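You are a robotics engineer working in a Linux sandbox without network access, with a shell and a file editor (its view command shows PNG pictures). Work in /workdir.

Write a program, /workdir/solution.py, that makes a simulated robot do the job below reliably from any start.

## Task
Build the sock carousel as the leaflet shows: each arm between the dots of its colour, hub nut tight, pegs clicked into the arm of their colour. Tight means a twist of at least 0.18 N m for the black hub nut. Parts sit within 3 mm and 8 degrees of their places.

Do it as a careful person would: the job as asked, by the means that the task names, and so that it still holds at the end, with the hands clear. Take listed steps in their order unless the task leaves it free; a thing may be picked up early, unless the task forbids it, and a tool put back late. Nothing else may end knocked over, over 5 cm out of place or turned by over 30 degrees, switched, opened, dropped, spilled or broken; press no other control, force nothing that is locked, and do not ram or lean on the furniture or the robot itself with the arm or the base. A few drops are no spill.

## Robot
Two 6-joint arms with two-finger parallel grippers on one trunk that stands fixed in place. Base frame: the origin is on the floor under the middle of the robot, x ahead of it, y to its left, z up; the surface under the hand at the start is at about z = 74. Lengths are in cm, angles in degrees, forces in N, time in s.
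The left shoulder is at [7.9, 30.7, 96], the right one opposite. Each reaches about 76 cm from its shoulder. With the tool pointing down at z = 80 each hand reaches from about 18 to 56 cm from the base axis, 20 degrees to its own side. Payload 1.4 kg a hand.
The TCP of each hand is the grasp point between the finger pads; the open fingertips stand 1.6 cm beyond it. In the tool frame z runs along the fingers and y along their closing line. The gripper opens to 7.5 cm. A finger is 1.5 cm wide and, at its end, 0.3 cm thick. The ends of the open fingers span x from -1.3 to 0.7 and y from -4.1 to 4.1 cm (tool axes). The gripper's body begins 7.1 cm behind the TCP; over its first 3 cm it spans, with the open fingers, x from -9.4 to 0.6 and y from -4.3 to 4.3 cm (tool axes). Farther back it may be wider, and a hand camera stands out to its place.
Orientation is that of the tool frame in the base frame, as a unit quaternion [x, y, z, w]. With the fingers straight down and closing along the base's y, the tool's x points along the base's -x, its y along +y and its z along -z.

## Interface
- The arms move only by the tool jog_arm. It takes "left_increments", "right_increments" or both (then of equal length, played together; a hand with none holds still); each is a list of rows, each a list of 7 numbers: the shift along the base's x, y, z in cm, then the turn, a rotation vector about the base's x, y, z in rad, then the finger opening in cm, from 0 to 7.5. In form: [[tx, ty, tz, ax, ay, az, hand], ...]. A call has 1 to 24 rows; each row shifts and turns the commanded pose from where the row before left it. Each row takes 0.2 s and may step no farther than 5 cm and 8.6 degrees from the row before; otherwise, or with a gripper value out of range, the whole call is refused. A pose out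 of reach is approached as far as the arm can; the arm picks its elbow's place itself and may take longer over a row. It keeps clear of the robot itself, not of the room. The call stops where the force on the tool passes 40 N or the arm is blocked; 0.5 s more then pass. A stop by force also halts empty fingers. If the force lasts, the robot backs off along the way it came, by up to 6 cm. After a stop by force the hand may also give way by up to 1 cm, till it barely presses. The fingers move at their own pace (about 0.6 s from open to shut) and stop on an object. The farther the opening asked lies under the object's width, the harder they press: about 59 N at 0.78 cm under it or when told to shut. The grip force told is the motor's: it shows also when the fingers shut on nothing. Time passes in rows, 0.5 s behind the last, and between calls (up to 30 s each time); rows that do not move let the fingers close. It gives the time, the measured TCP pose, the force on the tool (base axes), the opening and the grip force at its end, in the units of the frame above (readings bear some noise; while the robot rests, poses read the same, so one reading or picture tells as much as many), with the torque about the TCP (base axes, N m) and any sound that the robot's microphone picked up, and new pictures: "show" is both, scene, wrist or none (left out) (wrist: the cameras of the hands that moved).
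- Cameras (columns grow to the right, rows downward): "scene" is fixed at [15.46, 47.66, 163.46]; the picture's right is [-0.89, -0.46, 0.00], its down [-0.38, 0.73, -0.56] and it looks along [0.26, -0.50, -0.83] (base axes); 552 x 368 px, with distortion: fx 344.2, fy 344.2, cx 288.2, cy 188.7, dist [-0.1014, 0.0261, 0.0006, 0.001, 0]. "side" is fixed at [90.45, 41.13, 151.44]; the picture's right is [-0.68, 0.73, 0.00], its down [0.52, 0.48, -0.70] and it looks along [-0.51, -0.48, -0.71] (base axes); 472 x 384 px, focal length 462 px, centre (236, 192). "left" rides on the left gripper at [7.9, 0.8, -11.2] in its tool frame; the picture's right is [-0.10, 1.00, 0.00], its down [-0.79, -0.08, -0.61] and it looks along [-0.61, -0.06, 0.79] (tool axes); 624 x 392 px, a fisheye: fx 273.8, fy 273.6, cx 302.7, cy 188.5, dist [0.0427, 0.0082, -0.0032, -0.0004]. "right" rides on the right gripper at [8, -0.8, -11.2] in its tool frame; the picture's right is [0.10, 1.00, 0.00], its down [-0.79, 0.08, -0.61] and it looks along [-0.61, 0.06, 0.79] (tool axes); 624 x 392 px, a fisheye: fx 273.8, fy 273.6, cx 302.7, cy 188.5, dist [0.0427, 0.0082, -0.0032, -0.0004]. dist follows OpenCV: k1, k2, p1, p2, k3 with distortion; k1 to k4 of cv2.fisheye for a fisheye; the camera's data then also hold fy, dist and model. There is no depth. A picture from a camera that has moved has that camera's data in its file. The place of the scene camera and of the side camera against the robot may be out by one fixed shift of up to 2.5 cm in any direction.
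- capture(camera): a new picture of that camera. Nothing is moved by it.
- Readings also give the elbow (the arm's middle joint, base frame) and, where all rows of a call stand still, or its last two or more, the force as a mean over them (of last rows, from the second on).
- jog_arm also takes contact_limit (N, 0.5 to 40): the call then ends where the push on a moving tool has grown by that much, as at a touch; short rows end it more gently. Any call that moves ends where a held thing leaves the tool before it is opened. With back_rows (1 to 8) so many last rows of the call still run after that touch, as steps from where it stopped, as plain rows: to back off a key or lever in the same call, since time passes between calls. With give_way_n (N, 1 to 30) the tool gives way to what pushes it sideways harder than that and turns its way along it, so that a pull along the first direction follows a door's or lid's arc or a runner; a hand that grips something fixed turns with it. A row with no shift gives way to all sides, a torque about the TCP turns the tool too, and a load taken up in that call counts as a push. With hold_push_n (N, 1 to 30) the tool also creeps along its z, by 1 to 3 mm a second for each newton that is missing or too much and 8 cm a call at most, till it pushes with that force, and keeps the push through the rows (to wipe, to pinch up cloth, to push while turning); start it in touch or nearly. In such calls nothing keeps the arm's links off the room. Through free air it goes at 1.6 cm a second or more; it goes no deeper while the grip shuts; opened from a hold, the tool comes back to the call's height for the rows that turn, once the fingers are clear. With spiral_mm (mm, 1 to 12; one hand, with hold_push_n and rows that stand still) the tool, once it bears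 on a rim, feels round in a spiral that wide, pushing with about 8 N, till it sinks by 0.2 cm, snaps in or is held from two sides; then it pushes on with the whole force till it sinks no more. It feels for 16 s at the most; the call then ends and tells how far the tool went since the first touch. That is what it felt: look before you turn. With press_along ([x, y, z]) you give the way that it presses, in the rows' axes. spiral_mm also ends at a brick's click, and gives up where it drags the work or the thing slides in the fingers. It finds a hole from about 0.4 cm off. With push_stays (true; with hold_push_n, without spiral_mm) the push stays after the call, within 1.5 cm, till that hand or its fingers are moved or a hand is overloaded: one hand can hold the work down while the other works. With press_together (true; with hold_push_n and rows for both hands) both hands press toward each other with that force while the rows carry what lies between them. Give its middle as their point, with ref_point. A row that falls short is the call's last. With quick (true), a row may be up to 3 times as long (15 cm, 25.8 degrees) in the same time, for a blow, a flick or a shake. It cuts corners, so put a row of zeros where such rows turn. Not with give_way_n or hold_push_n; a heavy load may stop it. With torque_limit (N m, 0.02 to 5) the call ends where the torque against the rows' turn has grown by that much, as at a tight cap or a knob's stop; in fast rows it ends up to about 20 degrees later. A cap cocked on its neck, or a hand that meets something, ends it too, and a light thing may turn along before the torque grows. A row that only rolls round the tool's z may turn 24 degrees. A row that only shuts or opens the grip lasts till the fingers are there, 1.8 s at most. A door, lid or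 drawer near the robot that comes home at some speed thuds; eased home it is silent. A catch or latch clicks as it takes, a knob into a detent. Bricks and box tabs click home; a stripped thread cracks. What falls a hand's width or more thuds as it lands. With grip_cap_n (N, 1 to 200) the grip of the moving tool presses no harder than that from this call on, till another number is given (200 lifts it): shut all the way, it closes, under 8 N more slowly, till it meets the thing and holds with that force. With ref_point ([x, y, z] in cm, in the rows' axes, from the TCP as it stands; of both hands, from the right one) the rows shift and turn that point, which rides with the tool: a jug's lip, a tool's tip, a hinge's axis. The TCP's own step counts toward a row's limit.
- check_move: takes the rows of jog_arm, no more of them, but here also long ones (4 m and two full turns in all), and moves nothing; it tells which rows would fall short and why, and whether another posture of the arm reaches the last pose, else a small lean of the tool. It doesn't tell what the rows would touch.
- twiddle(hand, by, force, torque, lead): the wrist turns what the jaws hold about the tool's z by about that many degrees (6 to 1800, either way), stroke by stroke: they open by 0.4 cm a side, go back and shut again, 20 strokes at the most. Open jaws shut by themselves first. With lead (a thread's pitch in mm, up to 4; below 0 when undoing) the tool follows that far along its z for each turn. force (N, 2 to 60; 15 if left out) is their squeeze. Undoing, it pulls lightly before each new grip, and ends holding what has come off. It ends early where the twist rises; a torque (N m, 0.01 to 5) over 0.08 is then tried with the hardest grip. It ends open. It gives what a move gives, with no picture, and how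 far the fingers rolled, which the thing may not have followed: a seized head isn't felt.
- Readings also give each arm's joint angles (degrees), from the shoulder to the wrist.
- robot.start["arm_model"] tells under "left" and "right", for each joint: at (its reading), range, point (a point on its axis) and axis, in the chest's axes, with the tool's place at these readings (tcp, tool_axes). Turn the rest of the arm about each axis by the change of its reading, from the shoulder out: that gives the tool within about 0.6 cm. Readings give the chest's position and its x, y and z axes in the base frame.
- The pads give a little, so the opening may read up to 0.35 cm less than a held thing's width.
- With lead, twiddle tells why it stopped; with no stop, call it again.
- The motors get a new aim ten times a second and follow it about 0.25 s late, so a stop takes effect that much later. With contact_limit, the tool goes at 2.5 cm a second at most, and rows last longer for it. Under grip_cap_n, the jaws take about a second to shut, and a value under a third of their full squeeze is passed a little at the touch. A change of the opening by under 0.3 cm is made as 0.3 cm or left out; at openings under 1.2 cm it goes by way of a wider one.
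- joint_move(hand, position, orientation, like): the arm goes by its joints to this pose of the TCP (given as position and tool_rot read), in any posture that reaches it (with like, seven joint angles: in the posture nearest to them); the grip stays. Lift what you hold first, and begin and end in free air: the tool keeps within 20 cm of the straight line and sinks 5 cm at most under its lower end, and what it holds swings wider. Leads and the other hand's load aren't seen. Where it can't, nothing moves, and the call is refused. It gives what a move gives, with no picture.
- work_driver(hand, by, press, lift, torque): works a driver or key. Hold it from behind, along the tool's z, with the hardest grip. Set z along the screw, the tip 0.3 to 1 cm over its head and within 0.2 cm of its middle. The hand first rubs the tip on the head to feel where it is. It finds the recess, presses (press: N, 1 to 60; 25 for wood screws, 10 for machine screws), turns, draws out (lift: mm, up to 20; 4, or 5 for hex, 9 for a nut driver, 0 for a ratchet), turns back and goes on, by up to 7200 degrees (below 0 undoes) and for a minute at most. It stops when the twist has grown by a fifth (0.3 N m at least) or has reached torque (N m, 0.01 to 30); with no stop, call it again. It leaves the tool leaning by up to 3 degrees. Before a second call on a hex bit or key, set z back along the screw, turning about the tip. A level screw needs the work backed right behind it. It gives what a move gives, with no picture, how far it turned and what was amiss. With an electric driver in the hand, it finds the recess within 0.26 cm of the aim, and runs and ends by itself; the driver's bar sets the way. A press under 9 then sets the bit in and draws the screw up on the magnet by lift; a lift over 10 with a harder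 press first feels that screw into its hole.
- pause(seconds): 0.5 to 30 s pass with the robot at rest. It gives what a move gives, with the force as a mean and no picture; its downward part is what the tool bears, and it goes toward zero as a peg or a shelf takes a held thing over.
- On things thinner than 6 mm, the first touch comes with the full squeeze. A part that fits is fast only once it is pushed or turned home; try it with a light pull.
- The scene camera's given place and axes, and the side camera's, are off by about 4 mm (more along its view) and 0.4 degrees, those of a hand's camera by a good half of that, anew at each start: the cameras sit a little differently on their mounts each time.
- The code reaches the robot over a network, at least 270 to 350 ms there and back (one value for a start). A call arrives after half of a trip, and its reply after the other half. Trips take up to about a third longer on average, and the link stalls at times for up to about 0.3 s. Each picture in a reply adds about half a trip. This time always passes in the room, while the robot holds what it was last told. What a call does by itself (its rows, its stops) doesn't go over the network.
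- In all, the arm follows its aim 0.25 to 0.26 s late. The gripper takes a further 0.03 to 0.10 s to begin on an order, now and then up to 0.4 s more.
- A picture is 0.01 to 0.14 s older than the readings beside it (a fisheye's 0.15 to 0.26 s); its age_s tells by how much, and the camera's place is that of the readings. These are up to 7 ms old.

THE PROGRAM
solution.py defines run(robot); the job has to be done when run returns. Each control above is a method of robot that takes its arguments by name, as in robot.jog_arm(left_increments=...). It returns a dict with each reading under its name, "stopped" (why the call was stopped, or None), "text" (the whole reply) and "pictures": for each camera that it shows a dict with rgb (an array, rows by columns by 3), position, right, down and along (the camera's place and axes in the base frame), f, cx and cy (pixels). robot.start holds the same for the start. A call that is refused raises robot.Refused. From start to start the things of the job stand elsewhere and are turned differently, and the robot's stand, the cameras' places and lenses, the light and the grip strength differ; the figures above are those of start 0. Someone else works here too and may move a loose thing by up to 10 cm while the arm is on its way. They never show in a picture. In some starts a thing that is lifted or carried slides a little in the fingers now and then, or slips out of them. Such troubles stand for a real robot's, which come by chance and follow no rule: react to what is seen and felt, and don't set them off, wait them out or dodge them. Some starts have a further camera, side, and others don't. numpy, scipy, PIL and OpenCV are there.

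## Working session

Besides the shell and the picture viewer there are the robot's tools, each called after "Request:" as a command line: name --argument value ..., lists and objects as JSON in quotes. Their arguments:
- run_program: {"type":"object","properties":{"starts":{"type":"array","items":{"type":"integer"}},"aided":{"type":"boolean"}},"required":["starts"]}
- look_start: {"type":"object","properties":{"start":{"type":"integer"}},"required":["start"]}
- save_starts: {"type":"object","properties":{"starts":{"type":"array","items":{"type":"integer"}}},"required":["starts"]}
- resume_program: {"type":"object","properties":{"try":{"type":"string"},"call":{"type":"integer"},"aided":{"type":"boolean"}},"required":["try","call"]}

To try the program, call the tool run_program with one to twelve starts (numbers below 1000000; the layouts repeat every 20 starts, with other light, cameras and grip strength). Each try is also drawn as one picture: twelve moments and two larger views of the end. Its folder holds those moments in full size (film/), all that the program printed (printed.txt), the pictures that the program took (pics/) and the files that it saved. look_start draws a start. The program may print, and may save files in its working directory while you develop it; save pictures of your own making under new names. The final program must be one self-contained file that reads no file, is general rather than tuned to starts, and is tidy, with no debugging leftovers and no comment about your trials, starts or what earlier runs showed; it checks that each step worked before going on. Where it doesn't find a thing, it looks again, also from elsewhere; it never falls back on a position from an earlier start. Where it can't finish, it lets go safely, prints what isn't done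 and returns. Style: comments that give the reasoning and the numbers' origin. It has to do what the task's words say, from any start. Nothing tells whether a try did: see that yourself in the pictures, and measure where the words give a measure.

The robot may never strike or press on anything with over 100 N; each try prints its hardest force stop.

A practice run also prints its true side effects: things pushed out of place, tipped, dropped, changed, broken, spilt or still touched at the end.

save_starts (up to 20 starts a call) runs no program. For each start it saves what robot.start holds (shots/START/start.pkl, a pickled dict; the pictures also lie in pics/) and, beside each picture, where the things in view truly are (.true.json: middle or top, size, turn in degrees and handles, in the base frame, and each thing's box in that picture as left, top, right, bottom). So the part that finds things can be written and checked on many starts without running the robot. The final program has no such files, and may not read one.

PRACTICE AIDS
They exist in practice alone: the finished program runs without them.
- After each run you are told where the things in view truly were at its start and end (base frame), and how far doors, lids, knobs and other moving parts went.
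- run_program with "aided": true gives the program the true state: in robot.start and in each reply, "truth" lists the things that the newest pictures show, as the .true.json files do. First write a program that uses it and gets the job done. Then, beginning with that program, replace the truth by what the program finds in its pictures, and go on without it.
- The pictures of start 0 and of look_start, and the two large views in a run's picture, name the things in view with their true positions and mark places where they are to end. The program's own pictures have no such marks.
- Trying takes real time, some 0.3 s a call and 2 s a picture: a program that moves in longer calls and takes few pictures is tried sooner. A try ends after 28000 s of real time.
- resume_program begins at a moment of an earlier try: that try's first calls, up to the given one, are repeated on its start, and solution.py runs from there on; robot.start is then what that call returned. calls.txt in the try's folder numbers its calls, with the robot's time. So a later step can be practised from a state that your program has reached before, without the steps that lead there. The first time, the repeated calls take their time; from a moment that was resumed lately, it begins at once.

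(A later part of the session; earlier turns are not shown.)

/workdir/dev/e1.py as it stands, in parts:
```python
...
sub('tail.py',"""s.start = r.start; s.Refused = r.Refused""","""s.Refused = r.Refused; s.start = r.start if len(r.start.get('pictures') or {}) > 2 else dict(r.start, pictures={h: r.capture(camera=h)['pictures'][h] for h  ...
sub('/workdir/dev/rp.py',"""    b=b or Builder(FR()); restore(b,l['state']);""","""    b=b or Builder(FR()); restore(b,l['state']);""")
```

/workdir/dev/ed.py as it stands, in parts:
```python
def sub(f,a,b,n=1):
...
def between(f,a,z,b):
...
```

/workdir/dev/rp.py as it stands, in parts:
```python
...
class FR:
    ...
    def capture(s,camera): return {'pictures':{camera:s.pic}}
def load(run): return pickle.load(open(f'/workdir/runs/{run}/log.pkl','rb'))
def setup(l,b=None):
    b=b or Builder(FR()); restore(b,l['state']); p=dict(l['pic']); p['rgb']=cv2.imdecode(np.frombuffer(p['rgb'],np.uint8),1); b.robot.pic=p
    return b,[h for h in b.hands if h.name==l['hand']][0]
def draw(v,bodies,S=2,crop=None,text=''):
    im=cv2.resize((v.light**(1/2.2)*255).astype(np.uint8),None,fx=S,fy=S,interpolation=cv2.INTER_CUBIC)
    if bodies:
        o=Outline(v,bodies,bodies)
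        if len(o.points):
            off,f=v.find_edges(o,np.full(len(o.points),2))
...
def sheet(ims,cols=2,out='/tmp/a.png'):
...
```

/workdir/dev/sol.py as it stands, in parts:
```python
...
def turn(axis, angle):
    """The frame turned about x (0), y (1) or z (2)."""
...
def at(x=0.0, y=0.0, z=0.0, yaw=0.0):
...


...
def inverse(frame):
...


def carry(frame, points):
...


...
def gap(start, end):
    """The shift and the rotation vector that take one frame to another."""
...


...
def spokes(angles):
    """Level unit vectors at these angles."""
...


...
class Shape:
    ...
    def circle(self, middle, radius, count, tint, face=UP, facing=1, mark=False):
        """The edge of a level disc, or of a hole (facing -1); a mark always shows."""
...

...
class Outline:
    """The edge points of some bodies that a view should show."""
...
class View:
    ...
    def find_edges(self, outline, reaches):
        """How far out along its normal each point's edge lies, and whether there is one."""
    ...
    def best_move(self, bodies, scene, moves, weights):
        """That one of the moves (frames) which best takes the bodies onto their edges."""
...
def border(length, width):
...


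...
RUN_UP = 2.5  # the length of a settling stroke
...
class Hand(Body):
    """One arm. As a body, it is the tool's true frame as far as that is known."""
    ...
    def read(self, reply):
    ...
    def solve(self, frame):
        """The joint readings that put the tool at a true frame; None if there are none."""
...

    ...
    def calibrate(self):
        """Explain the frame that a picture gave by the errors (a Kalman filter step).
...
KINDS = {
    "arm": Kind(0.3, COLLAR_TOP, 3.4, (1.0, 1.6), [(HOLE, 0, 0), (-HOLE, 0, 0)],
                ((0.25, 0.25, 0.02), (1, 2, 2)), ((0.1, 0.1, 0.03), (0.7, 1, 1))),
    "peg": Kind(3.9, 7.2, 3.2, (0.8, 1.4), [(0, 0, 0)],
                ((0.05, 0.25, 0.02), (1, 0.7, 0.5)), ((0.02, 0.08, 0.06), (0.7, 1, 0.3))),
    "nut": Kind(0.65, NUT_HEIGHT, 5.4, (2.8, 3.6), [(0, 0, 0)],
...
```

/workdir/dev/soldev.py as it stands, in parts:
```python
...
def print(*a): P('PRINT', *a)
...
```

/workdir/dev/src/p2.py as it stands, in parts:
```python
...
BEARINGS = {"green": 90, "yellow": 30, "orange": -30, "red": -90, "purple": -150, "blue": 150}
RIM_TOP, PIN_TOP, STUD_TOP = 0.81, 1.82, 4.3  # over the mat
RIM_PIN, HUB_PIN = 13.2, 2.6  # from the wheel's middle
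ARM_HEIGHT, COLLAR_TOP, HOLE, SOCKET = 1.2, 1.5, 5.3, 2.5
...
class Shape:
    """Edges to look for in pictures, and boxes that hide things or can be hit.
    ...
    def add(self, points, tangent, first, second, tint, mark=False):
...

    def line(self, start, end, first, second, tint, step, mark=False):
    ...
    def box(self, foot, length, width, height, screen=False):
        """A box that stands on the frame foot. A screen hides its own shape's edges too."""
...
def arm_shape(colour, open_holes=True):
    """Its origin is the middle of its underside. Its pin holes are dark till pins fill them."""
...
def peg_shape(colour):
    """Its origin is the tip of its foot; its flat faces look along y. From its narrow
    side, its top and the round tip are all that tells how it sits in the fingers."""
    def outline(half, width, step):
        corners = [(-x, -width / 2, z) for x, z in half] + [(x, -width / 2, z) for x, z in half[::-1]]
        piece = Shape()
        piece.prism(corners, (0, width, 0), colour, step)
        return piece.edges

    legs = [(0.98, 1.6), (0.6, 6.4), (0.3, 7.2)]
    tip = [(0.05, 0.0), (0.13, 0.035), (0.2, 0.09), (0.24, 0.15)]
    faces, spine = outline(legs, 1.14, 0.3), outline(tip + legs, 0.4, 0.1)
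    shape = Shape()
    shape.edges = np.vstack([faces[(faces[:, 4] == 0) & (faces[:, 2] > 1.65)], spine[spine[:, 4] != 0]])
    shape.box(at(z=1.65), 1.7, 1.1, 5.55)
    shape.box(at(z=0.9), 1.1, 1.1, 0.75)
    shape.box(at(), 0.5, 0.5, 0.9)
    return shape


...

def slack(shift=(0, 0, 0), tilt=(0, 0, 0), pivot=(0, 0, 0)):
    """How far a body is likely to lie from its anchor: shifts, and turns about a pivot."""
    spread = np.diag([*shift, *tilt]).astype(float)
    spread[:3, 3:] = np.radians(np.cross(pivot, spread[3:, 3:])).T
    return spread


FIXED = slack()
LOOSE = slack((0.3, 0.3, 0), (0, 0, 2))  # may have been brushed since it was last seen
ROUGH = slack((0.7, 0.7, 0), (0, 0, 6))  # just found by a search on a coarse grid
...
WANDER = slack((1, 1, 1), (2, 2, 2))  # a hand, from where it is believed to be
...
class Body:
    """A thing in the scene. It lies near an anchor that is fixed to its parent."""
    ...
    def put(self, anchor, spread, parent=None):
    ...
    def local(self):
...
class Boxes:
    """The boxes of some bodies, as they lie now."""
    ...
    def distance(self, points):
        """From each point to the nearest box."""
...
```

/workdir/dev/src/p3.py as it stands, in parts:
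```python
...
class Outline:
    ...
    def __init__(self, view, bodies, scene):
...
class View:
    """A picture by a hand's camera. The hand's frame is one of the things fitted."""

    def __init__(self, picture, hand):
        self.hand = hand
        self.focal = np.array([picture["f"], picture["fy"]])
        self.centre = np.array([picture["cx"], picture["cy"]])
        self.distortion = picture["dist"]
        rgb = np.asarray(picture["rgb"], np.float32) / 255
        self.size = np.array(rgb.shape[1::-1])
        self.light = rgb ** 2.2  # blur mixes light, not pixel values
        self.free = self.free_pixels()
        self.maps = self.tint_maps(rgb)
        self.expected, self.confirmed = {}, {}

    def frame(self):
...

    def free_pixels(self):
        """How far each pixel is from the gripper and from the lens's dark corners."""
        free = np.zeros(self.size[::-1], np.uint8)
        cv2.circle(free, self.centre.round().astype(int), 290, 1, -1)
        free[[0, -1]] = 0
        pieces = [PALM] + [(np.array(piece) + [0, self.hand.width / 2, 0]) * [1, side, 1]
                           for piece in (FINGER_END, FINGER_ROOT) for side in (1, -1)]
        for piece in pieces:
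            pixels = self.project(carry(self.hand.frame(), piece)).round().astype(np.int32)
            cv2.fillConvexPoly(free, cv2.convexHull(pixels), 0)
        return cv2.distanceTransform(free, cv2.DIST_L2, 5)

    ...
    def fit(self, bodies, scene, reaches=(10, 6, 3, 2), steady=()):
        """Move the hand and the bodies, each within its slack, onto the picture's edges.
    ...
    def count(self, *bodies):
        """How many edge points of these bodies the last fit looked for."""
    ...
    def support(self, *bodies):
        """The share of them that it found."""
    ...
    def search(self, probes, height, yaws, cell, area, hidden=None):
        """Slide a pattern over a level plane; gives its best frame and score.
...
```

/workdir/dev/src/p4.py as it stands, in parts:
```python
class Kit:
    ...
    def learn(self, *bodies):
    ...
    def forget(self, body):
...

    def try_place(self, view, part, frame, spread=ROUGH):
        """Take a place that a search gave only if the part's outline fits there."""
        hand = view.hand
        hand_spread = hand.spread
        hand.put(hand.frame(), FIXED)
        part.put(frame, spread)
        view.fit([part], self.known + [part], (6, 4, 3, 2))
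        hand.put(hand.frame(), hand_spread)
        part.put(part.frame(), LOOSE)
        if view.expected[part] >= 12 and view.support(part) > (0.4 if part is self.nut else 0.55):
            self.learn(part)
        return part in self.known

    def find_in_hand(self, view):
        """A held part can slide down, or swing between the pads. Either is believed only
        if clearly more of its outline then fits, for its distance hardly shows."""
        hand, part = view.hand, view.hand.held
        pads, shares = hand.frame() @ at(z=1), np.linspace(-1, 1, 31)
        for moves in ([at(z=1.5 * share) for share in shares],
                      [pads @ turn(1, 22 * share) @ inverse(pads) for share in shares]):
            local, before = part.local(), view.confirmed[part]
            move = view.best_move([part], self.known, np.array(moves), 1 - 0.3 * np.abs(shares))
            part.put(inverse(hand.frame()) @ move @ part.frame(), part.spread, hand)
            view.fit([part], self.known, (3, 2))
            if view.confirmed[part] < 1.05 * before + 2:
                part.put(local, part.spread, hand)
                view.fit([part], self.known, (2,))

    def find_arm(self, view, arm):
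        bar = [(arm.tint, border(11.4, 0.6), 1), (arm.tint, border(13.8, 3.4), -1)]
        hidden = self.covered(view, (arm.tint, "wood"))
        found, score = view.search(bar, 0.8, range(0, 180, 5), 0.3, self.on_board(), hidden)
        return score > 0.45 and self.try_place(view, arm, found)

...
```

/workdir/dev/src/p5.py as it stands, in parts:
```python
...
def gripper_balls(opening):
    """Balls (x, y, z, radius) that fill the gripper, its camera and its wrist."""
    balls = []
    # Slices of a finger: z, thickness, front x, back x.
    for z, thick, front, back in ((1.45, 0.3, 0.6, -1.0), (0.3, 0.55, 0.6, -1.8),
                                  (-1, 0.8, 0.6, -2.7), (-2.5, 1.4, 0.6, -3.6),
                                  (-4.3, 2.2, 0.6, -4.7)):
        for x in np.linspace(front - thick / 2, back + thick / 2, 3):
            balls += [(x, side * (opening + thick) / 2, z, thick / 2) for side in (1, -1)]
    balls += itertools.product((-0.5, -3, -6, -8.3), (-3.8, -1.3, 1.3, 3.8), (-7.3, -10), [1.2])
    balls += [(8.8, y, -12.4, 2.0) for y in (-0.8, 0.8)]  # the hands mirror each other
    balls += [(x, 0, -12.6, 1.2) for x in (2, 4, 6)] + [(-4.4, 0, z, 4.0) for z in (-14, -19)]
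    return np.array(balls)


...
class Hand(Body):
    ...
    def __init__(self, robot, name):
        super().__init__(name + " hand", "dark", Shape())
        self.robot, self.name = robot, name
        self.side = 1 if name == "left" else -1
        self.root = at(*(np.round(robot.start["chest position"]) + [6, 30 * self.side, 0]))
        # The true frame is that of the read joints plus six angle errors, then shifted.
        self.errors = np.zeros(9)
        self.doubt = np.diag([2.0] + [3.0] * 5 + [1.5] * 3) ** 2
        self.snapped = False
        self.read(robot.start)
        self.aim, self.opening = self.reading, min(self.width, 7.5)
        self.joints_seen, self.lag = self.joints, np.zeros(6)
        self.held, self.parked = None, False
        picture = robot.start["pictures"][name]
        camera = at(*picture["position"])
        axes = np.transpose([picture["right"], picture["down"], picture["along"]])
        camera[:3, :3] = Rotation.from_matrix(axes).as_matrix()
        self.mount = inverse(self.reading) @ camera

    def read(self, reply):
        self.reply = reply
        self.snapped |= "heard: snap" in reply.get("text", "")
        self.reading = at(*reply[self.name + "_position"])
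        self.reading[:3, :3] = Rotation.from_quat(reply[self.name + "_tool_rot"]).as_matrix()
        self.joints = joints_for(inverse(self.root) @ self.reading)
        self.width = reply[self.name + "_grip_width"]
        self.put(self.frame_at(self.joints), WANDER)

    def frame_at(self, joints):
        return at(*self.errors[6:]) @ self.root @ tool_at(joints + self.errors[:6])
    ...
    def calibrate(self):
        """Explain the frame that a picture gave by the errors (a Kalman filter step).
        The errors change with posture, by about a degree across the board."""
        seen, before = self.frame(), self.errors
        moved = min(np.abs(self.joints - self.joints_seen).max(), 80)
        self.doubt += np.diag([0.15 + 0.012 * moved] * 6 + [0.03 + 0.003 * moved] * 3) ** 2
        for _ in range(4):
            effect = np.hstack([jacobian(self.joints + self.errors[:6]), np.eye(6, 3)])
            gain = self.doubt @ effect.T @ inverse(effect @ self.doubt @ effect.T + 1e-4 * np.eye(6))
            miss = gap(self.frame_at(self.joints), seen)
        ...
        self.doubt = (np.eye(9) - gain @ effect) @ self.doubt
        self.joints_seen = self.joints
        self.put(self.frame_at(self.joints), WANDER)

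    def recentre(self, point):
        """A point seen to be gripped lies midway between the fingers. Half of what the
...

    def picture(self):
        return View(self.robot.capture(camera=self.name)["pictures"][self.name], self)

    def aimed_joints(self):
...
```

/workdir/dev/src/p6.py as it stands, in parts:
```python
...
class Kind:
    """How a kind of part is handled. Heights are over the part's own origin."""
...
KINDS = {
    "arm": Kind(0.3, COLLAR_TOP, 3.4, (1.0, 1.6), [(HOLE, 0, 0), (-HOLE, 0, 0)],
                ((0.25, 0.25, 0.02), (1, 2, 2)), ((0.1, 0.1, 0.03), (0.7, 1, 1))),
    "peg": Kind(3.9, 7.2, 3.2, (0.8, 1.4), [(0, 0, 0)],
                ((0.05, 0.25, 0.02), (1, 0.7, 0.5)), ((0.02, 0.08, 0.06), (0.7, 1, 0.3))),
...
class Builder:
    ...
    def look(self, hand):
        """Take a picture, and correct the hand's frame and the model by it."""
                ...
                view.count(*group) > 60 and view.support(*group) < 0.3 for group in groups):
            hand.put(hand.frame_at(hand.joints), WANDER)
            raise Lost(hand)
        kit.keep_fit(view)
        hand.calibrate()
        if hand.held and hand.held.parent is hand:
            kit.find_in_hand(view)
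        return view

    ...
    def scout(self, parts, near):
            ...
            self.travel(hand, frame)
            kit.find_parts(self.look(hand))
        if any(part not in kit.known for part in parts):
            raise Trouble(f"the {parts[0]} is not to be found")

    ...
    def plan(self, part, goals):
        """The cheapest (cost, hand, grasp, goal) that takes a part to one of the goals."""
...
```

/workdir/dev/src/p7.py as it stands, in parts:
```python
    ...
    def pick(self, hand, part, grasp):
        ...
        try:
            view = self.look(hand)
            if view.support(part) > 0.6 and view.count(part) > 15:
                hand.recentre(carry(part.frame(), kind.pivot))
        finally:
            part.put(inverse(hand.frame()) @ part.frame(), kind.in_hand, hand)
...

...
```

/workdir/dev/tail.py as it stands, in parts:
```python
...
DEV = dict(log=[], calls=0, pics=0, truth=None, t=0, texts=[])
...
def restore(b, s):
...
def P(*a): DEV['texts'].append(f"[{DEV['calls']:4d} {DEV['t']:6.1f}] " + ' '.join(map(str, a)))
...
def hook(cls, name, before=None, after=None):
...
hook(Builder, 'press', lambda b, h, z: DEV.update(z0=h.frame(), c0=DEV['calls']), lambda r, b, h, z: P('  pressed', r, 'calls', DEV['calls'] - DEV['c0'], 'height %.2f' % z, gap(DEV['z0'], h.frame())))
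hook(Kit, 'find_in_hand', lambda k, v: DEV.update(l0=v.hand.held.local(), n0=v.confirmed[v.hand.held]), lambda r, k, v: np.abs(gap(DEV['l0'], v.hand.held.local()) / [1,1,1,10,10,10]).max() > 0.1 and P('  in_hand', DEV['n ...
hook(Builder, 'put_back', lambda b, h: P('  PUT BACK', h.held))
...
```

```bash
cd /workdir/runs && grep -n "wind\|STEP nut\|PRINT" 026_start2/log.txt | sed -n 1,200p | cut -c1-130 | tail -75
```

```text
222:[ 243  532.5]     wind F12 [-5.8, -3.2, 12.5] [-0.03, -0.24, 0.08] yaw 16
223:[ 244  535.0]     wind F12 [-3.4, -2.1, 11.0] [-0.29, 0.18, 0.13] yaw -29
224:[ 245  536.4]     wind F12 [-5.7, -4.0, 10.4] [-0.2, 0.06, 0.12] yaw -34
234:[ 258  566.4]     wind F12 [4.6, 3.8, 11.0] [0.03, -0.09, 0.08] yaw 56
235:[ 259  568.8]     wind F12 [-3.8, -2.6, 11.6] [-0.02, -0.02, 0.11] yaw 11
236:[ 260  571.2]     wind F12 [-1.0, -2.1, 11.9] [0.05, 0.04, 0.13] yaw -29
247:[ 274  604.0]     wind F12 [4.7, 2.5, 11.4] [0.0, -0.14, 0.11] yaw 56
248:[ 275  606.4]     wind F12 [-3.7, -3.0, 11.8] [-0.14, 0.03, 0.11] yaw 11
249:[ 276  608.8]     wind F12 [-4.4, -4.5, 12.2] [-0.14, 0.23, 0.1] yaw -28
257:[ 287  634.5]     wind F12 [3.9, 2.0, 11.4] [0.0, -0.13, 0.13] yaw 56
258:[ 288  636.9]     wind F12 [-5.7, -4.1, 12.0] [-0.17, -0.05, 0.1] yaw 12
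259:[ 289  639.3]     wind F12 [-0.7, 0.1, 11.9] [-0.2, 0.14, 0.11] yaw -29
269:[ 302  668.2]     wind F12 [2.6, 0.6, 10.2] [-0.05, 0.01, 0.12] yaw 51
270:[ 303  670.6]     wind F12 [-5.0, -5.0, 11.6] [0.07, -0.01, 0.15] yaw 6
271:[ 304  672.8]     wind F12 [-4.4, -4.5, 12.2] [-0.15, 0.23, 0.09] yaw -29
279:[ 315  696.7]     wind F12 [4.1, 2.6, 11.1] [0.0, -0.08, 0.13] yaw 51
280:[ 316  699.1]     wind F12 [-6.1, -4.8, 11.7] [-0.05, 0.01, 0.12] yaw 6
281:[ 317  701.3]     wind F12 [-5.9, -4.2, 12.0] [-0.13, 0.15, 0.11] yaw -29
289:[ 328  725.5]     wind F12 [4.6, 2.7, 12.2] [-0.01, -0.1, 0.1] yaw 51
290:[ 329  727.9]     wind F12 [-5.3, -4.2, 12.3] [-0.05, 0.02, 0.11] yaw 6
291:[ 330  730.1]     wind F12 [-4.7, -3.7, 11.0] [-0.22, 0.18, 0.09] yaw -29
299:[ 341  755.1]     wind F12 [5.4, 3.1, 11.3] [-0.06, -0.1, 0.1] yaw 51
300:[ 342  757.5]     wind F12 [-4.4, -4.1, 11.0] [-0.08, -0.14, 0.12] yaw 6
301:[ 343  759.5]     wind F12 [-4.8, -4.5, 11.1] [-0.27, 0.26, 0.13] yaw -23
311:[ 356  787.8]     wind F12 [4.0, 2.5, 12.2] [-0.02, -0.14, 0.11] yaw 57
312:[ 357  790.2]     wind F12 [-4.6, -4.5, 12.4] [-0.06, -0.01, 0.13] yaw 12
313:[ 358  792.6]     wind F12 [-4.5, -2.8, 11.5] [-0.19, 0.11, 0.13] yaw -28
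323:[ 371  821.4]     wind F12 [3.1, 2.1, 11.2] [0.13, -0.31, 0.13] yaw 57
324:[ 372  823.8]     wind F12 [-5.2, -3.6, 12.3] [-0.23, 0.06, 0.15] yaw 12
325:[ 373  826.2]     wind F12 [-5.1, -3.9, 12.5] [-0.31, 0.32, 0.12] yaw -27
333:[ 384  852.0]     wind F12 [4.0, 2.6, 10.6] [-0.12, 0.04, 0.14] yaw 46
334:[ 385  854.4]     wind F12 [-6.4, -5.2, 12.2] [-0.09, -0.02, 0.11] yaw 1
335:[ 386  856.4]     wind F12 [-3.9, -3.7, 11.0] [-0.07, 0.13, 0.13] yaw -24
345:[ 399  883.7]     wind F12 [7.4, 2.9, 11.6] [-0.01, 0.32, 0.07] yaw 81
346:[ 400  885.3]     wind F12 [5.1, 1.8, 10.7] [0.08, -0.05, 0.12] yaw 66
347:[ 401  886.9]     wind F12 [4.8, 2.2, 10.7] [0.02, -0.1, 0.11] yaw 52
348:[ 402  888.6]     wind F12 [4.0, 2.1, 10.4] [-0.07, -0.07, 0.12] yaw 37
349:[ 403  890.1]     wind F12 [-4.6, -3.6, 12.1] [-0.07, -0.08, 0.11] yaw 22
350:[ 404  891.8]     wind F12 [-4.9, -3.3, 12.4] [-0.11, 0.01, 0.13] yaw 7
351:[ 405  893.4]     wind F12 [-4.4, -4.5, 12.4] [-0.1, 0.08, 0.12] yaw -8
352:[ 406  895.0]     wind F12 [-4.8, -3.2, 11.2] [-0.17, 0.17, 0.12] yaw -23
353:[ 407  896.4]     wind F12 [-3.8, -4.3, 11.8] [-0.09, 0.13, 0.1] yaw -28
361:[ 418  921.2]     wind F12 [7.1, 3.3, 10.7] [-0.01, 0.01, 0.13] yaw 81
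362:[ 419  922.8]     wind F12 [5.0, 1.5, 10.1] [0.2, -0.22, 0.12] yaw 66
363:[ 420  924.4]     wind F12 [3.0, 2.4, 11.0] [0.11, -0.3, 0.12] yaw 51
364:[ 421  926.1]     wind F12 [4.9, 1.9, 11.1] [0.05, -0.13, 0.12] yaw 35
365:[ 422  927.7]     wind F12 [-2.9, -2.0, 11.7] [-0.09, 0.1, 0.14] yaw 21
366:[ 423  929.3]     wind F12 [-4.4, -3.4, 12.9] [-0.1, 0.16, 0.1] yaw 6
367:[ 424  930.9]     wind F12 [-4.1, -4.0, 11.7] [-0.15, 0.21, 0.11] yaw -9
368:[ 425  932.5]     wind F12 [-4.6, -4.3, 11.3] [-0.16, 0.21, 0.11] yaw -23
369:[ 426  933.9]     wind F12 [-5.5, -4.6, 10.8] [-0.05, 0.0, 0.12] yaw -29
377:[ 437  957.8]     wind F12 [5.1, 2.0, 9.9] [0.14, -0.21, 0.11] yaw 81
378:[ 438  959.4]     wind F12 [4.4, 2.7, 11.2] [0.09, -0.22, 0.1] yaw 66
379:[ 439  961.1]     wind F12 [5.6, 3.7, 11.8] [-0.19, 0.08, 0.1] yaw 51
380:[ 440  962.7]     wind F12 [4.8, 2.6, 11.4] [-0.16, 0.02, 0.13] yaw 36
381:[ 441  964.3]     wind F12 [-6.3, -4.4, 12.0] [0.04, -0.25, 0.11] yaw 21
382:[ 442  966.0]     wind F12 [-4.6, -4.9, 11.6] [-0.08, 0.09, 0.24] yaw 7
383:[ 443  967.6]     wind F12 [-4.3, -4.9, 10.9] [0.01, 0.03, 0.24] yaw -9
384:[ 444  969.3]     wind F12 [-4.4, -5.8, 11.4] [0.03, -0.02, 0.42] yaw -22
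395:[ 458 1000.4]     wind F12 [6.2, 2.0, 10.0] [0.02, 0.01, 0.61] yaw 84
397:[ 462 1004.9] PRINT the right hand's picture does not fit the model
400:[ 465 1013.3] ==== STEP nut
409:[ 475 1038.0]     wind F12 [5.2, 1.5, 10.9] [0.04, 0.17, 0.57] yaw 78
411:[ 479 1043.3] PRINT the right hand's picture does not fit the model
414:[ 482 1051.8] ==== STEP nut
421:[ 490 1072.7]     wind F12 [5.2, 2.2, 11.8] [0.02, 0.06, 0.55] yaw 81
423:[ 494 1077.6] PRINT the right hand's picture does not fit the model
426:[ 497 1086.5] ==== STEP nut
435:[ 507 1111.7]     wind F12 [5.2, 1.3, 11.5] [0.05, 0.1, 0.58] yaw 86
437:[ 511 1116.5] PRINT the right hand's picture does not fit the model
440:[ 514 1125.3] ==== STEP nut
449:[ 524 1150.0]     wind F12 [6.4, 2.1, 10.8] [-0.08, 0.24, 0.67] yaw 85
451:[ 528 1154.8] PRINT the right hand's picture does not fit the model
454:[ 531 1163.2] ==== STEP nut
462:[ 540 1189.2]     wind F12 [5.6, -5.0, 10.3] [0.17, 0.19, 0.6] yaw 19
```

```bash
cd /workdir/runs && python - <<'E'
import re,numpy as np
for s in (0,1,2,3,4,6,7,8,9,13):
    L=open(f'026_start{s}/log.txt').read().split('\n'); R=[]; prev=None
    for l in L:
        m=re.match(r'\[ *(\d+).*wind F(\d+) \[(.*?)\] \[(.*?)\] yaw (\S+)',l)
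        if m:
            c=int(m[1]); R.append((prev is None or c!=prev+1,int(m[2]),float(m[3].split(',')[2]),float(m[4].split(',')[2]),int(m[5]))); prev=c
        if 'STEP' in l and 'peg' in l: break
    t=np.array([r[3] for r in R]); k=np.argmax(t>0.22)
    print(s,len(R),'idle %.2f..%.2f med %.2f'%(t[:k].min(),t[:k].max(),np.median(t[:k])),'Fz %.0f..%.0f'%(min(r[2] for r in R[:k]),max(r[2] for r in R[:k])),' '.join(('|' if r[0] else '')+f'{r[4]}:{r[3]}'+(f'({r[1]})' if r[1]!=12 else '') for r in R[k-2:k+16]))
E
```

```text
0 75 idle 0.03..0.15 med 0.09 Fz 3..13 -8:0.1 -24:0.1 -38:0.23 -42:0.24(27) -45:0.32(28) -49:0.35(30) -54:0.21(30) -66:0.5 |107:0.58
1 74 idle 0.07..0.17 med 0.11 Fz 9..13 8:0.12 -6:0.13 -19:0.55
2 78 idle 0.07..0.15 med 0.12 Fz 10..13 36:0.13 21:0.11 7:0.24 -9:0.24 -22:0.42 |84:0.61 |78:0.57 |81:0.55 |86:0.58 |85:0.67 |19:0.6
3 73 idle 0.05..0.14 med 0.10 Fz 1..13 5:0.14 -11:0.09 -25:0.38 -28:0.45(27) -32:0.51(28) -34:0.88(30)
4 72 idle 0.03..0.14 med 0.08 Fz 9..14 15:0.06 0:0.09 -14:0.25 -17:0.36(27) -22:0.15(28) -35:0.68
6 74 idle 0.01..0.15 med 0.09 Fz 3..15 -69:0.1 -84:0.1 -98:0.24 -102:0.35(27) -105:0.36(28) -111:0.16(30) -123:0.49 -127:0.77(27)
7 71 idle 0.05..0.14 med 0.10 Fz 4..14 -29:0.08 -44:0.08 -57:0.56
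8 72 idle 0.04..0.14 med 0.08 Fz 10..14 -100:0.12 -115:0.14 -127:0.54
9 73 idle 0.03..0.22 med 0.10 Fz 4..13 -42:0.22 -58:0.22 |124:0.5 121:0.8(27)
13 75 idle 0.03..0.14 med 0.10 Fz 4..12 -3:0.08 -18:0.09 -32:0.27 -35:0.34(27) -39:0.49(28) -44:0.23(30) -58:0.46 -61:0.63(27)
```

```bash
cd /workdir/dev && cat > e.py <<'E'
from ed import *
# --- mount calibration from the fingers
sub('p2.py','''def slack(shift''','''def fingers_shape(opening):
    """The outline of the fingers as the hand's camera sees it, in the tool frame: the back
    edge and the end of each one's inner face, and the front edge of its outer face."""
    shape = Shape()
    inner = [(-3.9, 0, -3.3), (-0.65, 0, 1.5), (0.82, 0, 1.5)]
    outer = [(0.82, 0.12, 1.5), (0.82, 0.66, -1.46), (0.82, 1.75, -4.09)]
    for side, (corners, facing) in itertools.product((1, -1), ((inner, -1), (outer, 1))):
        corners = (np.array(corners) + [0, opening / 2, 0]) * [1, side, 1]
        out = spokes(90 * side * facing)
        for start, end in zip(corners, corners[1:]):
            shape.line(start, end, out, out, "dark", 0.2, mark=True)
    shape.box(at(), 0, 0, 0)
    return shape


def slack(shift''')
sub('p3.py','''    def __init__(self, picture, hand):
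        self.hand = hand''','''    def __init__(self, picture, hand, masked=True):
        self.hand = hand''')
sub('p3.py','self.free = self.free_pixels()','self.free = self.free_pixels(masked)')
sub('p3.py','def free_pixels(self):','def free_pixels(self, masked):')
sub('p3.py','        for piece in pieces:\n','        for piece in pieces if masked else []:\n')
between('p5.py','        picture = robot.start["pictures"][name]','    def read(','''        self.find_mount(robot.start["pictures"][name])

    def find_mount(self, picture):
        """The camera sits some millimetres off its stated place on the hand. Where the
        fingers show in its picture tells by how much."""
        camera = at(*picture["position"])
        axes = np.transpose([picture["right"], picture["down"], picture["along"]])
        camera[:3, :3] = Rotation.from_matrix(axes).as_matrix()
        self.mount = inverse(self.reading) @ camera
        fingers = Body("fingers", "dark", fingers_shape(self.width))
        fingers.put(at(), slack((0.3, 0.3, 0.3)), self)
        view = View(picture, self, masked=False)
        view.fit([fingers], [fingers], (20, 14, 10, 6, 3, 2))
        if view.support(fingers) > 0.5:
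            self.mount = inverse(fingers.local()) @ self.mount

''')
between('p5.py','    def recentre(','    def picture(','')
sub('p5.py','''        self.put(self.frame_at(self.joints), WANDER)

    def frame_at''','''        self.put(self.frame_at(self.joints), FIXED)

    def frame_at''')
sub('p5.py','''        self.joints_seen = self.joints
        self.put(self.frame_at(self.joints), WANDER)''','''        self.joints_seen = self.joints
        self.put(self.frame_at(self.joints), FIXED)''')
sub('p5.py','''    def picture(self):
''','''    def picture(self):
        self.put(self.frame_at(self.joints), WANDER)
''')
sub('p4.py','''        hand = view.hand
        hand_spread = hand.spread
        hand.put(hand.frame(), FIXED)
        part.put(frame, spread)
        view.fit([part], self.known + [part], (6, 4, 3, 2))
        hand.put(hand.frame(), hand_spread)
''','''        part.put(frame, ROUGH)
        view.fit([part], self.known + [part], (6, 4, 3, 2))
''')
sub('p4.py','def try_place(self, view, part, frame, spread=ROUGH):','def try_place(self, view, part, frame):')
sub('p6.py','''            hand.put(hand.frame_at(hand.joints), WANDER)
            raise Lost''','''            hand.put(hand.frame_at(hand.joints), FIXED)
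            raise Lost''')
sub('p7.py','''            view = self.look(hand)
            if view.support(part) > 0.6 and view.count(part) > 15:
                hand.recentre(carry(part.frame(), kind.pivot))
''','''            self.look(hand)
''')
# replay of old logs: use the finger-calibrated mounts
sub('/workdir/dev/rp.py','''def load(run): return pickle.load(open(f'/workdir/runs/{run}/log.pkl','rb'))''','''def load(run):
    D=pickle.load(open(f'/workdir/runs/{run}/log.pkl','rb'))
    return D
_B=[]
def fresh():
    if not _B: _B.append(Builder(FR()))
    b=_B[0]
    for a in b.kit.arms.values(): a.shape=arm_shape(a.tint)
    return b''')
sub('/workdir/dev/rp.py','b=b or Builder(FR());','b=b or fresh();')
E
python e.py && ./mk.sh && grep -n "look18[0-9]\|look179\|pick.*blue peg" ../runs/026_start0/log.txt | cut -c1-230 | sed 's/corr \[[^]]*\]//'; python - <<'E'
import re,glob,collections
# count of expected points for held pegs by lean
for f in sorted(glob.glob('/workdir/runs/026_*/log.txt')):
    out=[]; cur=None
    for l in open(f):
        m=re.search(r'pick (\w+) (\w+) peg lean (\S+)',l)
        if m: cur=[m[1][0],m[3],[]]; out.append(cur); held=False
        if cur and 'width 1.' in l or cur and 'width 0.9' in l: held=True
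        m=re.search(r' peg (\d+)/(\d+)',l)
        if m and cur and held: cur[2].append(int(m[2]))
        if 'pressed' in l: held=False
    print(f[14:26],' '.join(f'{c[0]}{c[1]}:{c[2][-2] if len(c[2])>1 else c[2]}' for c in out))
E
```

```text
449:[ 507 1086.0]   pick right blue peg lean 5 [-8.33 50.09 72.78 52.79  0.72  6.75]
559:[ 634 1342.3]   look179 r sup 0.92  wheel [47.92 -8.92] -20.4 94/97 orange peg 37/38 off [-0.   -0.01  0.    0.09 -0.7  -2.18] true [53.2, -16.8, 79.8] yaw 25.0 tilt 0 est-true [ 0.02 
561:[ 634 1342.3]   pick left blue peg lean 10 [-25.25  51.61  67.08  50.45   3.74  22.26]
564:[ 639 1357.0]   look180 l sup 0.88  wheel [47.95 -8.94] -20.5 92/100 blue peg 48/50 off [-0.01  0.    0.   -0.13  0.13 -0.06] true [49.0, 9.5, 78.7] yaw 0.0 tilt 0 est-true [-0.01  0.0
566:[ 641 1361.2]   look181 l sup 0.91  wheel [47.94 -8.95] -20.5 86/92 blue peg 48/48 off [-0.01 -0.01  0.   -0.18  0.01  0.86] true [49.0, 9.5, 78.7] yaw 0.0 tilt 0 est-true [-0.02 -0.01
569:[ 644 1367.5]   look182 l sup 0.94  wheel [47.85 -8.96] -20.8 64/65 blue peg 11/11 off [0. 0. 0. 0. 0. 0.] true [49.0, 9.7, 78.7] yaw 0.0 tilt 1 est-true [-0.02 -0.2  -0.  ] -0.0
571:[ 647 1373.8]   look183 l sup 0.95  wheel [47.97 -9.  ] -20.4 117/119 blue peg 0/0 off [0. 0. 0. 0. 0. 0.] true [39.8, 0.0, 83.9] yaw -35.0 tilt 1 est-true [-0.05 -0.15  0.03] 0.3
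575:[ 649 1376.9]   look184 l sup 0.95  wheel [47.96 -8.99] -20.4 122/124 blue peg 1/1 off [-0.    0.    0.    0.    0.03 -0.  ] true [39.6, -0.2, 84.4] yaw -35.0 tilt 1 est-true [ 0.01 -0
577:[ 651 1381.2]   look185 l sup 0.96  wheel [47.98 -9.  ] -20.4 118/120 blue peg 0/0 off [0. 0. 0. 0. 0. 0.] true [40.0, -0.7, 82.3] yaw -35.0 tilt 1 est-true [ 0.03 -0.19 -0.02] -0.5 fo
581:[ 653 1385.4]   look186 l sup 0.92  wheel [47.94 -8.96] -20.5 87/94 blue peg 15/15 off [-0.   -0.    0.   -0.04  0.01  0.  ] true [48.7, 9.9, 84.3] yaw 1.0 tilt 1 est-true [ 0.04 -0.08
583:[ 655 1389.7]   look187 l sup 0.92  wheel [47.92 -8.96] -20.6 81/85 blue peg 15/15 off [-0.   -0.   -0.   -0.09  0.    0.  ] true [49.0, 9.8, 81.1] yaw 1.0 tilt 1 est-true [-0.02 -0.04
585:[ 657 1394.1]   look188 l sup 0.93  wheel [47.91 -8.98] -20.6 68/70 blue peg 15/15 off [ 0.   -0.    0.   -0.1  -0.03  0.  ] true [49.0, 9.6, 80.3] yaw 1.0 tilt 1 est-true [ 0.06 -0.07
589:[ 661 1401.2]   pick left blue peg lean 10 [-24.9   52.75  66.28  51.03   4.17  22.93]
591:[ 663 1403.9]   look189 l sup 0.91  wheel [47.94 -8.96] -20.5 89/97 blue peg 48/48 off [-0.    0.01  0.   -0.16  0.04  0.77] true [49.0, 9.6, 78.7] yaw 1.0 tilt 0 est-true [-0.02 -0.06
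618:[ 687 1452.8]   pick left blue peg lean 10 [-24.78  52.47  66.87  50.56   4.1   23.58]
026_start0/l l35:13 l35:17 l35:19 r15:4 r15:12 r5:9 r30:10 l20:17 l15:13 r15:11 l10:15 l10:15 l10:15
026_start1/l l45:17 l40:16 r30:9 r25:20 r15:10 r15:17 l45:17 r35:18 l25:14 l20:14 r15:17 l10:10
026_start13/ l30:11 l25:13 r15:10 r15:16 r10:13 r5:11 l30:14 l15:11 r10:14 l10:9 r5:9 l5:3
026_start16/ 
026_start19/ 
026_start2/l r35:13 l30:11 r30:15 l30:15 l25:12 l25:13 r35:16 l35:19 r25:18 l15:10 r15:9 r10:5
026_start3/l l25:11 l20:9 l5:10 r5:9 r5:4 r5:10 l20:11 l10:10 l5:7 r5:8 r5:9 r5:10
026_start4/l l25:11 l20:11 r10:10 r5:4 r5:11 r5:9 l20:12 r10:11 l5:10 l5:6 r5:7 l5:10
026_start6/l l20:11 l15:6 r10:10 r10:4 l5:3 r5:9 l20:15 r10:9 r5:6 l5:6 l5:9 r5:8
026_start7/l l45:16 l35:15 r20:7 r20:10 r10:10 r5:9 r45:21 l35:19 r25:12 l20:10 l15:13 r10:16
026_start8/l r40:15 r35:18 l25:11 l25:16 l25:8 l10:8
026_start9/l l25:12 l20:11 r5:10 l5:11 r5:4 r5:9 l25:18 l10:12 l5:12 r5:8 r5:9 r5:8
```

```bash
cd /workdir/dev && cat > hv2.py <<'E'
from rp import *
# held part zoom with masks; args run:n ...
class R: pass
ims=[]; S=4
for a in sys.argv[1:]:
    run,n=a.split(':'); D=load(run); l=[l for l in D['log'] if l['n']==int(n)][0]
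    b,h=setup(l); peg=h.held
    if run<'027':
        r=R(); r.start=pickle.load(open(f"/workdir/shots/{run.split('start')[1]}/start.pkl",'rb')); m=Hand(r,h.name).mount
        peg.put(m@inverse(h.mount)@peg.local(),peg.spread,h); F=h.frame()@h.mount@inverse(m); h.mount=m; h.put(F,WANDER); h.calibrate()
    try: v=b.look(h)
    except Trouble: v=h.picture()
    c=(270,40,345,250) if h.name=='right' else (262,40,337,250)
    im=draw(v,[],S,None,''); im=((im/255)**.7*255).astype(np.uint8)
    cs,_=cv2.findContours(cv2.resize((v.free>0).astype(np.uint8),None,fx=S,fy=S,interpolation=0),cv2.RETR_LIST,cv2.CHAIN_APPROX_NONE); cv2.drawContours(im,cs,-1,(255,255,255),1)
    o=Outline(v,[peg],b.kit.known)
    if len(o.points):
        off,f=v.find_edges(o,np.full(len(o.points),2))
        for p,e,k in zip(o.pixels,off,f): cv2.circle(im,tuple(np.round((p+.5)*S-.5).astype(int)),1,(0,255,255) if k and abs(e)<1 else (255,0,255),-1)
    im=im[c[1]*S:c[3]*S,c[0]*S:c[2]*S].copy(); cv2.putText(im,a[4:],(4,14),0,.5,(255,255,0),1); ims.append(im)
    print(a,v.confirmed.get(peg),v.expected.get(peg),h.width)
sheet(ims,min(len(ims),6))
E
python hv2.py 026_start0:183 026_start0:185 026_start0:186 026_start8:138 026_start0:178
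```

```text
026_start0:183 0 0 1.09
026_start0:185 0 0 1.09
026_start0:186 15 15 1.09
026_start8:138 8 8 1.12
026_start0:178 8 8 1.09
```

View /tmp/a.png

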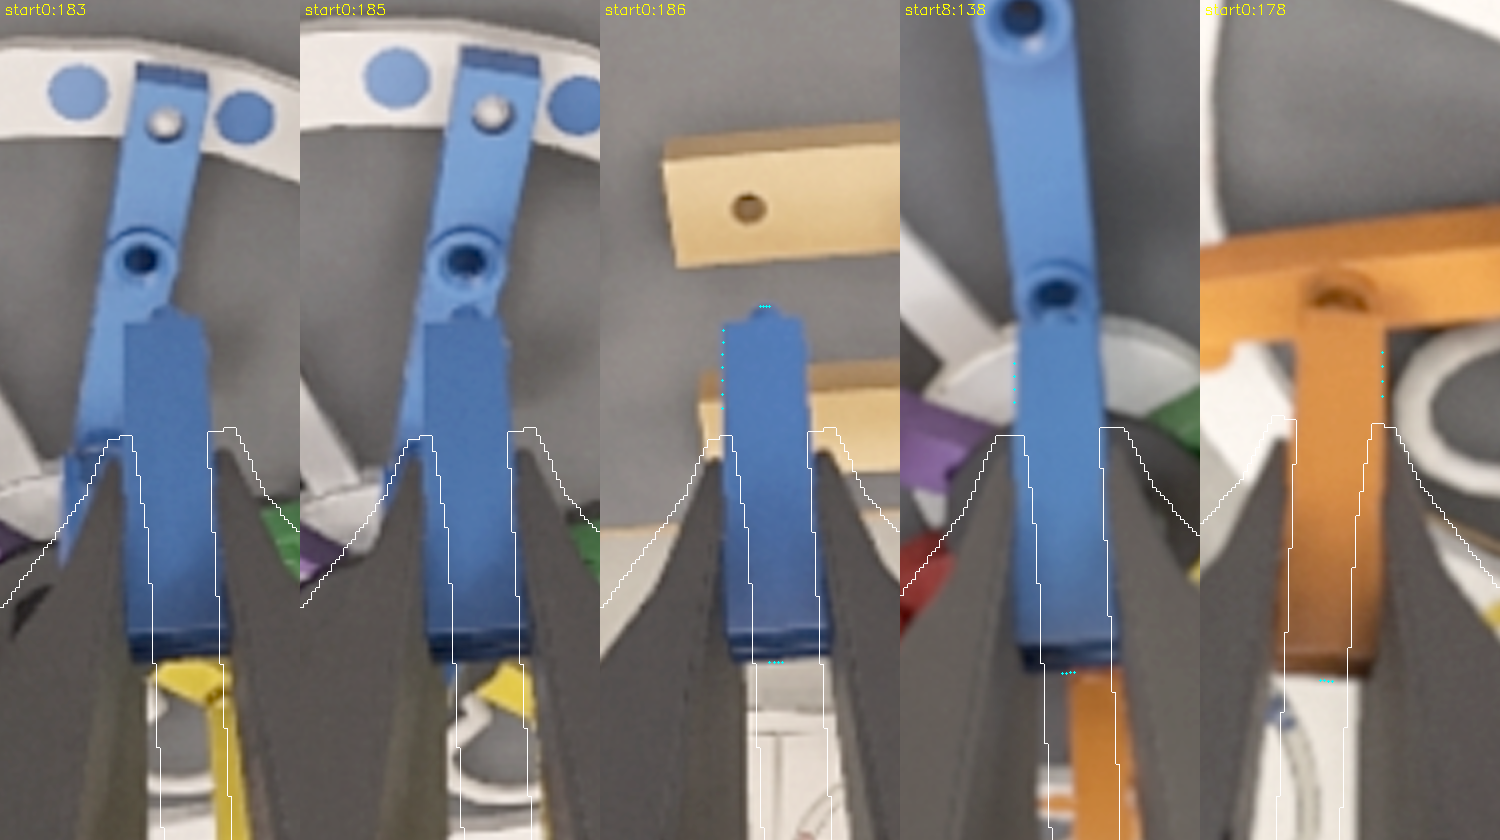

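```bash
cd /workdir/dev && cat > e.py <<'E'
from ed import *
# --- refit
between('p4.py','    def find_in_hand(','    def find_arm(','''    def refit(self, view, part):
        """Look for a better fit than the nearest one. An arm's long edges fit anywhere along
        its length, and a held part can slide down, or swing between the pads. A new place is
        believed only if clearly more of the outline fits there."""
        shares, searches = np.linspace(-1, 1, 31), []
        if part.kind == "arm":
            searches.append([at(*2.4 * share * part.frame()[:3, 0]) for share in shares])
        if part.parent is view.hand:
            pads = view.hand.frame() @ at(z=1)
            searches.append([at(z=1.5 * share) for share in shares])
            searches.append([pads @ turn(1, 22 * share) @ inverse(pads) for share in shares])
        for moves in searches:
            local, before = part.local(), view.confirmed[part]
            move = view.best_move([part], self.known, np.array(moves), 1 - 0.3 * np.abs(shares))
            part.put(local @ inverse(part.frame()) @ move @ part.frame(), part.spread, part.parent)
            view.fit([part], self.known, (3, 2))
            if view.confirmed[part] < 1.05 * before + 2:
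                part.put(local, part.spread, part.parent)
                view.fit([part], self.known, (2,))

''')
sub('p4.py','''        if view.expected[part] >= 12 and view.support(part) > (0.4 if part is self.nut else 0.55):
            self.learn(part)
        return part in self.known
''','''        self.learn(part)
        self.refit(view, part)
        if view.count(part) < 12 or view.support(part) < (0.4 if part is self.nut else 0.55):
            self.forget(part)
        return part in self.known
''')
sub('p6.py','''        if hand.held and hand.held.parent is hand:
            kit.find_in_hand(view)
''','''        for part in kit.known:
            loose = part.parent is None and view.count(part) > 20 and view.support(part) < 0.9
            if loose or part.parent is hand:
                kit.refit(view, part)
''')
sub('tail.py',"hook(Kit, 'find_in_hand', lambda k, v: DEV.update(l0=v.hand.held.local(), n0=v.confirmed[v.hand.held]), lambda r, k, v: np.abs(gap(DEV['l0'], v.hand.held.local()) / [1,1,1,10,10,10]).max() > 0.1 and P('  in_hand', DEV['n0'], '->', v.confirmed[v.hand.held], v.expected[v.hand.held], gap(DEV['l0'], v.hand.held.local())))",
"hook(Kit, 'refit', lambda k, v, p: DEV.update(l0=p.local(), n0=v.confirmed[p]), lambda r, k, v, p: np.abs(gap(DEV['l0'], p.local()) / [1,1,1,10,10,10]).max() > 0.1 and P('  refit', p, p.parent, DEV['n0'], '->', v.confirmed[p], v.expected[p], gap(DEV['l0'], p.local())))")
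# --- finer geometry for clearance
sub('p5.py','''    for z, thick, front, back in ((1.45, 0.3, 0.6, -1.0), (0.3, 0.55, 0.6, -1.8),
                                  (-1, 0.8, 0.6, -2.7), (-2.5, 1.4, 0.6, -3.6),
                                  (-4.3, 2.2, 0.6, -4.7)):
        for x in np.linspace(front - thick / 2, back + thick / 2, 3):''','''    for z, thick, back in ((1.4, 0.3, -0.8), (0.2, 0.45, -1.6), (-1.3, 0.7, -2.6),
                           (-2.8, 1.25, -3.6), (-4.6, 2.0, -4.7)):
        for x in np.linspace(0.8 - thick / 2, back + thick / 2, 3):''')
sub('p5.py','# Slices of a finger: z, thickness, front x, back x.','# Slices of a finger: z, thickness, and x at its back; its front is at x = 0.8.')
sub('p2.py','''    shape.box(at(z=1.65), 1.7, 1.1, 5.55)
''','''    shape.box(at(z=4.4), 1.3, 1.1, 2.8)
    shape.box(at(z=1.65), 1.8, 1.1, 2.75)
''')
sub('p6.py','Kind(0.3, COLLAR_TOP, 3.4,','Kind(0.3, COLLAR_TOP, 2.8,')
sub('p6.py','Kind(3.9, 7.2, 3.2,','Kind(3.9, 7.2, 3.0,')
E
python e.py && ./mk.sh && cat > g1.py <<'E'
from rp import *
rng=np.random.default_rng(1); N=0; F=[]
for s in (0,2,3,7,8,13,19):
    D=load(f'026_start{s}')
    cs=sorted(D['checks'])
    seen=set()
    for c in cs:
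        b=fresh(); restore(b,D['checks'][c]); k=len(b.fitted)
        if k>5 or k in seen or any(h.held for h in b.hands): continue
        seen.add(k)
        arm=b.kit.arms[("green", "purple", "orange", "blue", "yellow", "red")[k]]; f0=arm.frame(); n=0
        for t in range(200):
            a=rng.uniform(0,360); f=at(*(rng.uniform(5,10)*spokes(a)))@f0@turn(2,rng.uniform(-12,12))
            pts=carry(f,border(12.2,1.4)+[0,0,.6]); o=[x for x in b.kit.known if x is not arm and x is not b.kit.board]
            g=Boxes(o).distance(pts).min(); q=carry(inverse(b.kit.board.frame()),pts)
            if g<1.0 or np.abs(q[:,0]).max()>15.5 or np.abs(q[:,1]).max()>39.5 or np.linalg.norm(pts[:,:2]-b.kit.wheel.frame()[:2,3],axis=1).min()<15: continue
            arm.put(f,LOOSE); n+=1; N+=1
            seats=[b.kit.wheel.frame()@turn(2, BEARINGS[arm.tint]) @ at((RIM_PIN + HUB_PIN) / 2, 0, RIM_TOP, yaw) for yaw in (0, 180)]
            p=b.plan(arm,seats); F.append((p is None,g))
            if p is None: print(s,arm,(inverse(b.kit.board.frame())@f)[:2,3],'gap %.1f'%g, 'xy',f[:2,3])
            if n>=4: break
F=np.array(F); print(N,F[:,0].mean(),F[F[:,1]>2,0].mean())
E
time python g1.py
```

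```text
0 blue arm [  1.74 -29.59] gap 1.1 xy [ 46.96 -40.74]
2 green arm [ 1.93 31.61] gap 1.1 xy [50.75 31.93]
2 blue arm [  1.48 -31.01] gap 1.5 xy [ 50.31 -30.7 ]
7 green arm [ 1.43 29.69] gap 1.5 xy [46.76 12.98]
7 green arm [ 1.73 29.49] gap 1.2 xy [47.06 12.79]
7 blue arm [  1.73 -29.22] gap 1.1 xy [ 47.14 -45.93]
7 yellow arm [-13.81 -30.85] gap 1.1 xy [ 31.6  -47.58]
7 yellow arm [  1.5  -28.97] gap 1.5 xy [ 46.91 -45.68]
8 yellow arm [  0.84 -27.55] gap 2.1 xy [ 50.8  -24.34]
8 yellow arm [  0.78 -23.29] gap 2.3 xy [ 50.75 -20.08]
13 blue arm [  1.83 -31.57] gap 1.2 xy [ 45.15 -35.73]
13 yellow arm [  1.62 -25.64] gap 1.2 xy [ 44.97 -29.81]
19 yellow arm [  1.4  -21.23] gap 1.3 xy [ 49.92 -27.33]
19 red arm [ -7.  -18.2] gap 8.1 xy [ 41.51 -24.31]
19 red arm [ -7.09 -19.1 ] gap 7.2 xy [ 41.42 -25.21]
19 red arm [ -8.19 -17.38] gap 9.0 xy [ 40.32 -23.49]
19 red arm [-13.47 -17.95] gap 10.1 xy [ 35.05 -24.08]
168 0.10119047619047619 0.05309734513274336
real	0m6.837s
user	0m6.556s
sys	0m0.311s
```

```bash
cd /workdir/dev && cat > g2.py <<'E'
import sol
from sol import *
_g=Builder.grasps
def grasps(self,part):
    yield from _g(self,part)
    kind=KINDS[part.kind]
    for hand, yaw, lean,x in itertools.product(self.hands, (0,180), range(-15, 51, 5),(-4.4,4.4)):
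        grasp = at(x)@kind.grasp(yaw, lean)
        ends = [hand.solve(at(z=z) @ part.frame() @ grasp) for z in (0, kind.hover + RUN_UP)]
        if all(joints is not None for joints in ends):
            yield hand, grasp, 30+abs(lean - 5) + max(lean - 35, 0) + max(map(strain, ends))
Builder.grasps=grasps
exec(open('g1.py').read().replace('(0,2,3,7,8,13,19)','(0,2,3,7,8,13)'))
E
python g2.py
```

```text
7 yellow arm [  1.5  -28.97] gap 1.5 xy [ 46.91 -45.68]
144 0.006944444444444444 0.0
```

```bash
cd /workdir/runs && grep "in_hand" 026_*/log.txt | sed 's/log.txt://; s/  */ /g' | cut -c1-120; grep -c "wiggle" 026_*/log.txt | head -0; for s in 0 2 3 4 6 7 8 9 13; do python - $s <<'E'
import pickle,sys
D=pickle.load(open(f'/workdir/runs/026_start{sys.argv[1]}/log.pkl','rb'))
print(sys.argv[1],sum(l['where'][-2]=='height' for l in D['log']),end='; ')
E
done
```

```text
026_start0/[ 158 335.2] in_hand 25 -> 28 43 [-0.08 -0. 0.12 -0. -0. 0. ]
026_start0/[ 422 918.7] in_hand 18 -> 21 21 [ 0.1 -0. -0.07 0.02 1.43 -0.23]
026_start0/[ 424 923.0] in_hand 17 -> 21 21 [-0.12 -0. 0.08 -0.18 -1.77 -0.13]
026_start1/[ 163 368.5] in_hand 13 -> 18 46 [-0.3 -0.02 -0.74 0.18 1.03 0.5 ]
026_start1/[ 327 751.8] in_hand 3 -> 32 46 [ 0.08 -0.05 0.41 -0. 0. -0. ]
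026_start1/[ 904 2017.3] in_hand 6 -> 9 9 [ 0.09 0. 0.55 -0.04 -0.42 0.01]
026_start19/[ 257 570.9] in_hand 16 -> 26 46 [-0.08 -0.02 -0.27 -0.95 -0.11 0.62]
026_start3/[ 532 1171.5] in_hand 5 -> 8 8 [ 0.35 -0.03 -0.07 0.19 4.56 -0.03]
026_start4/[ 645 1444.7] in_hand 0 -> 3 4 [-0.03 0. -0.51 0.02 0.11 -0. ]
026_start4/[ 676 1510.9] in_hand 0 -> 3 4 [-0. -0. -0.35 -0.02 0.43 0. ]
0 12; 2 12; 3 12; 4 12; 6 12; 7 12; 8 12; 9 12; 13 13; 
```

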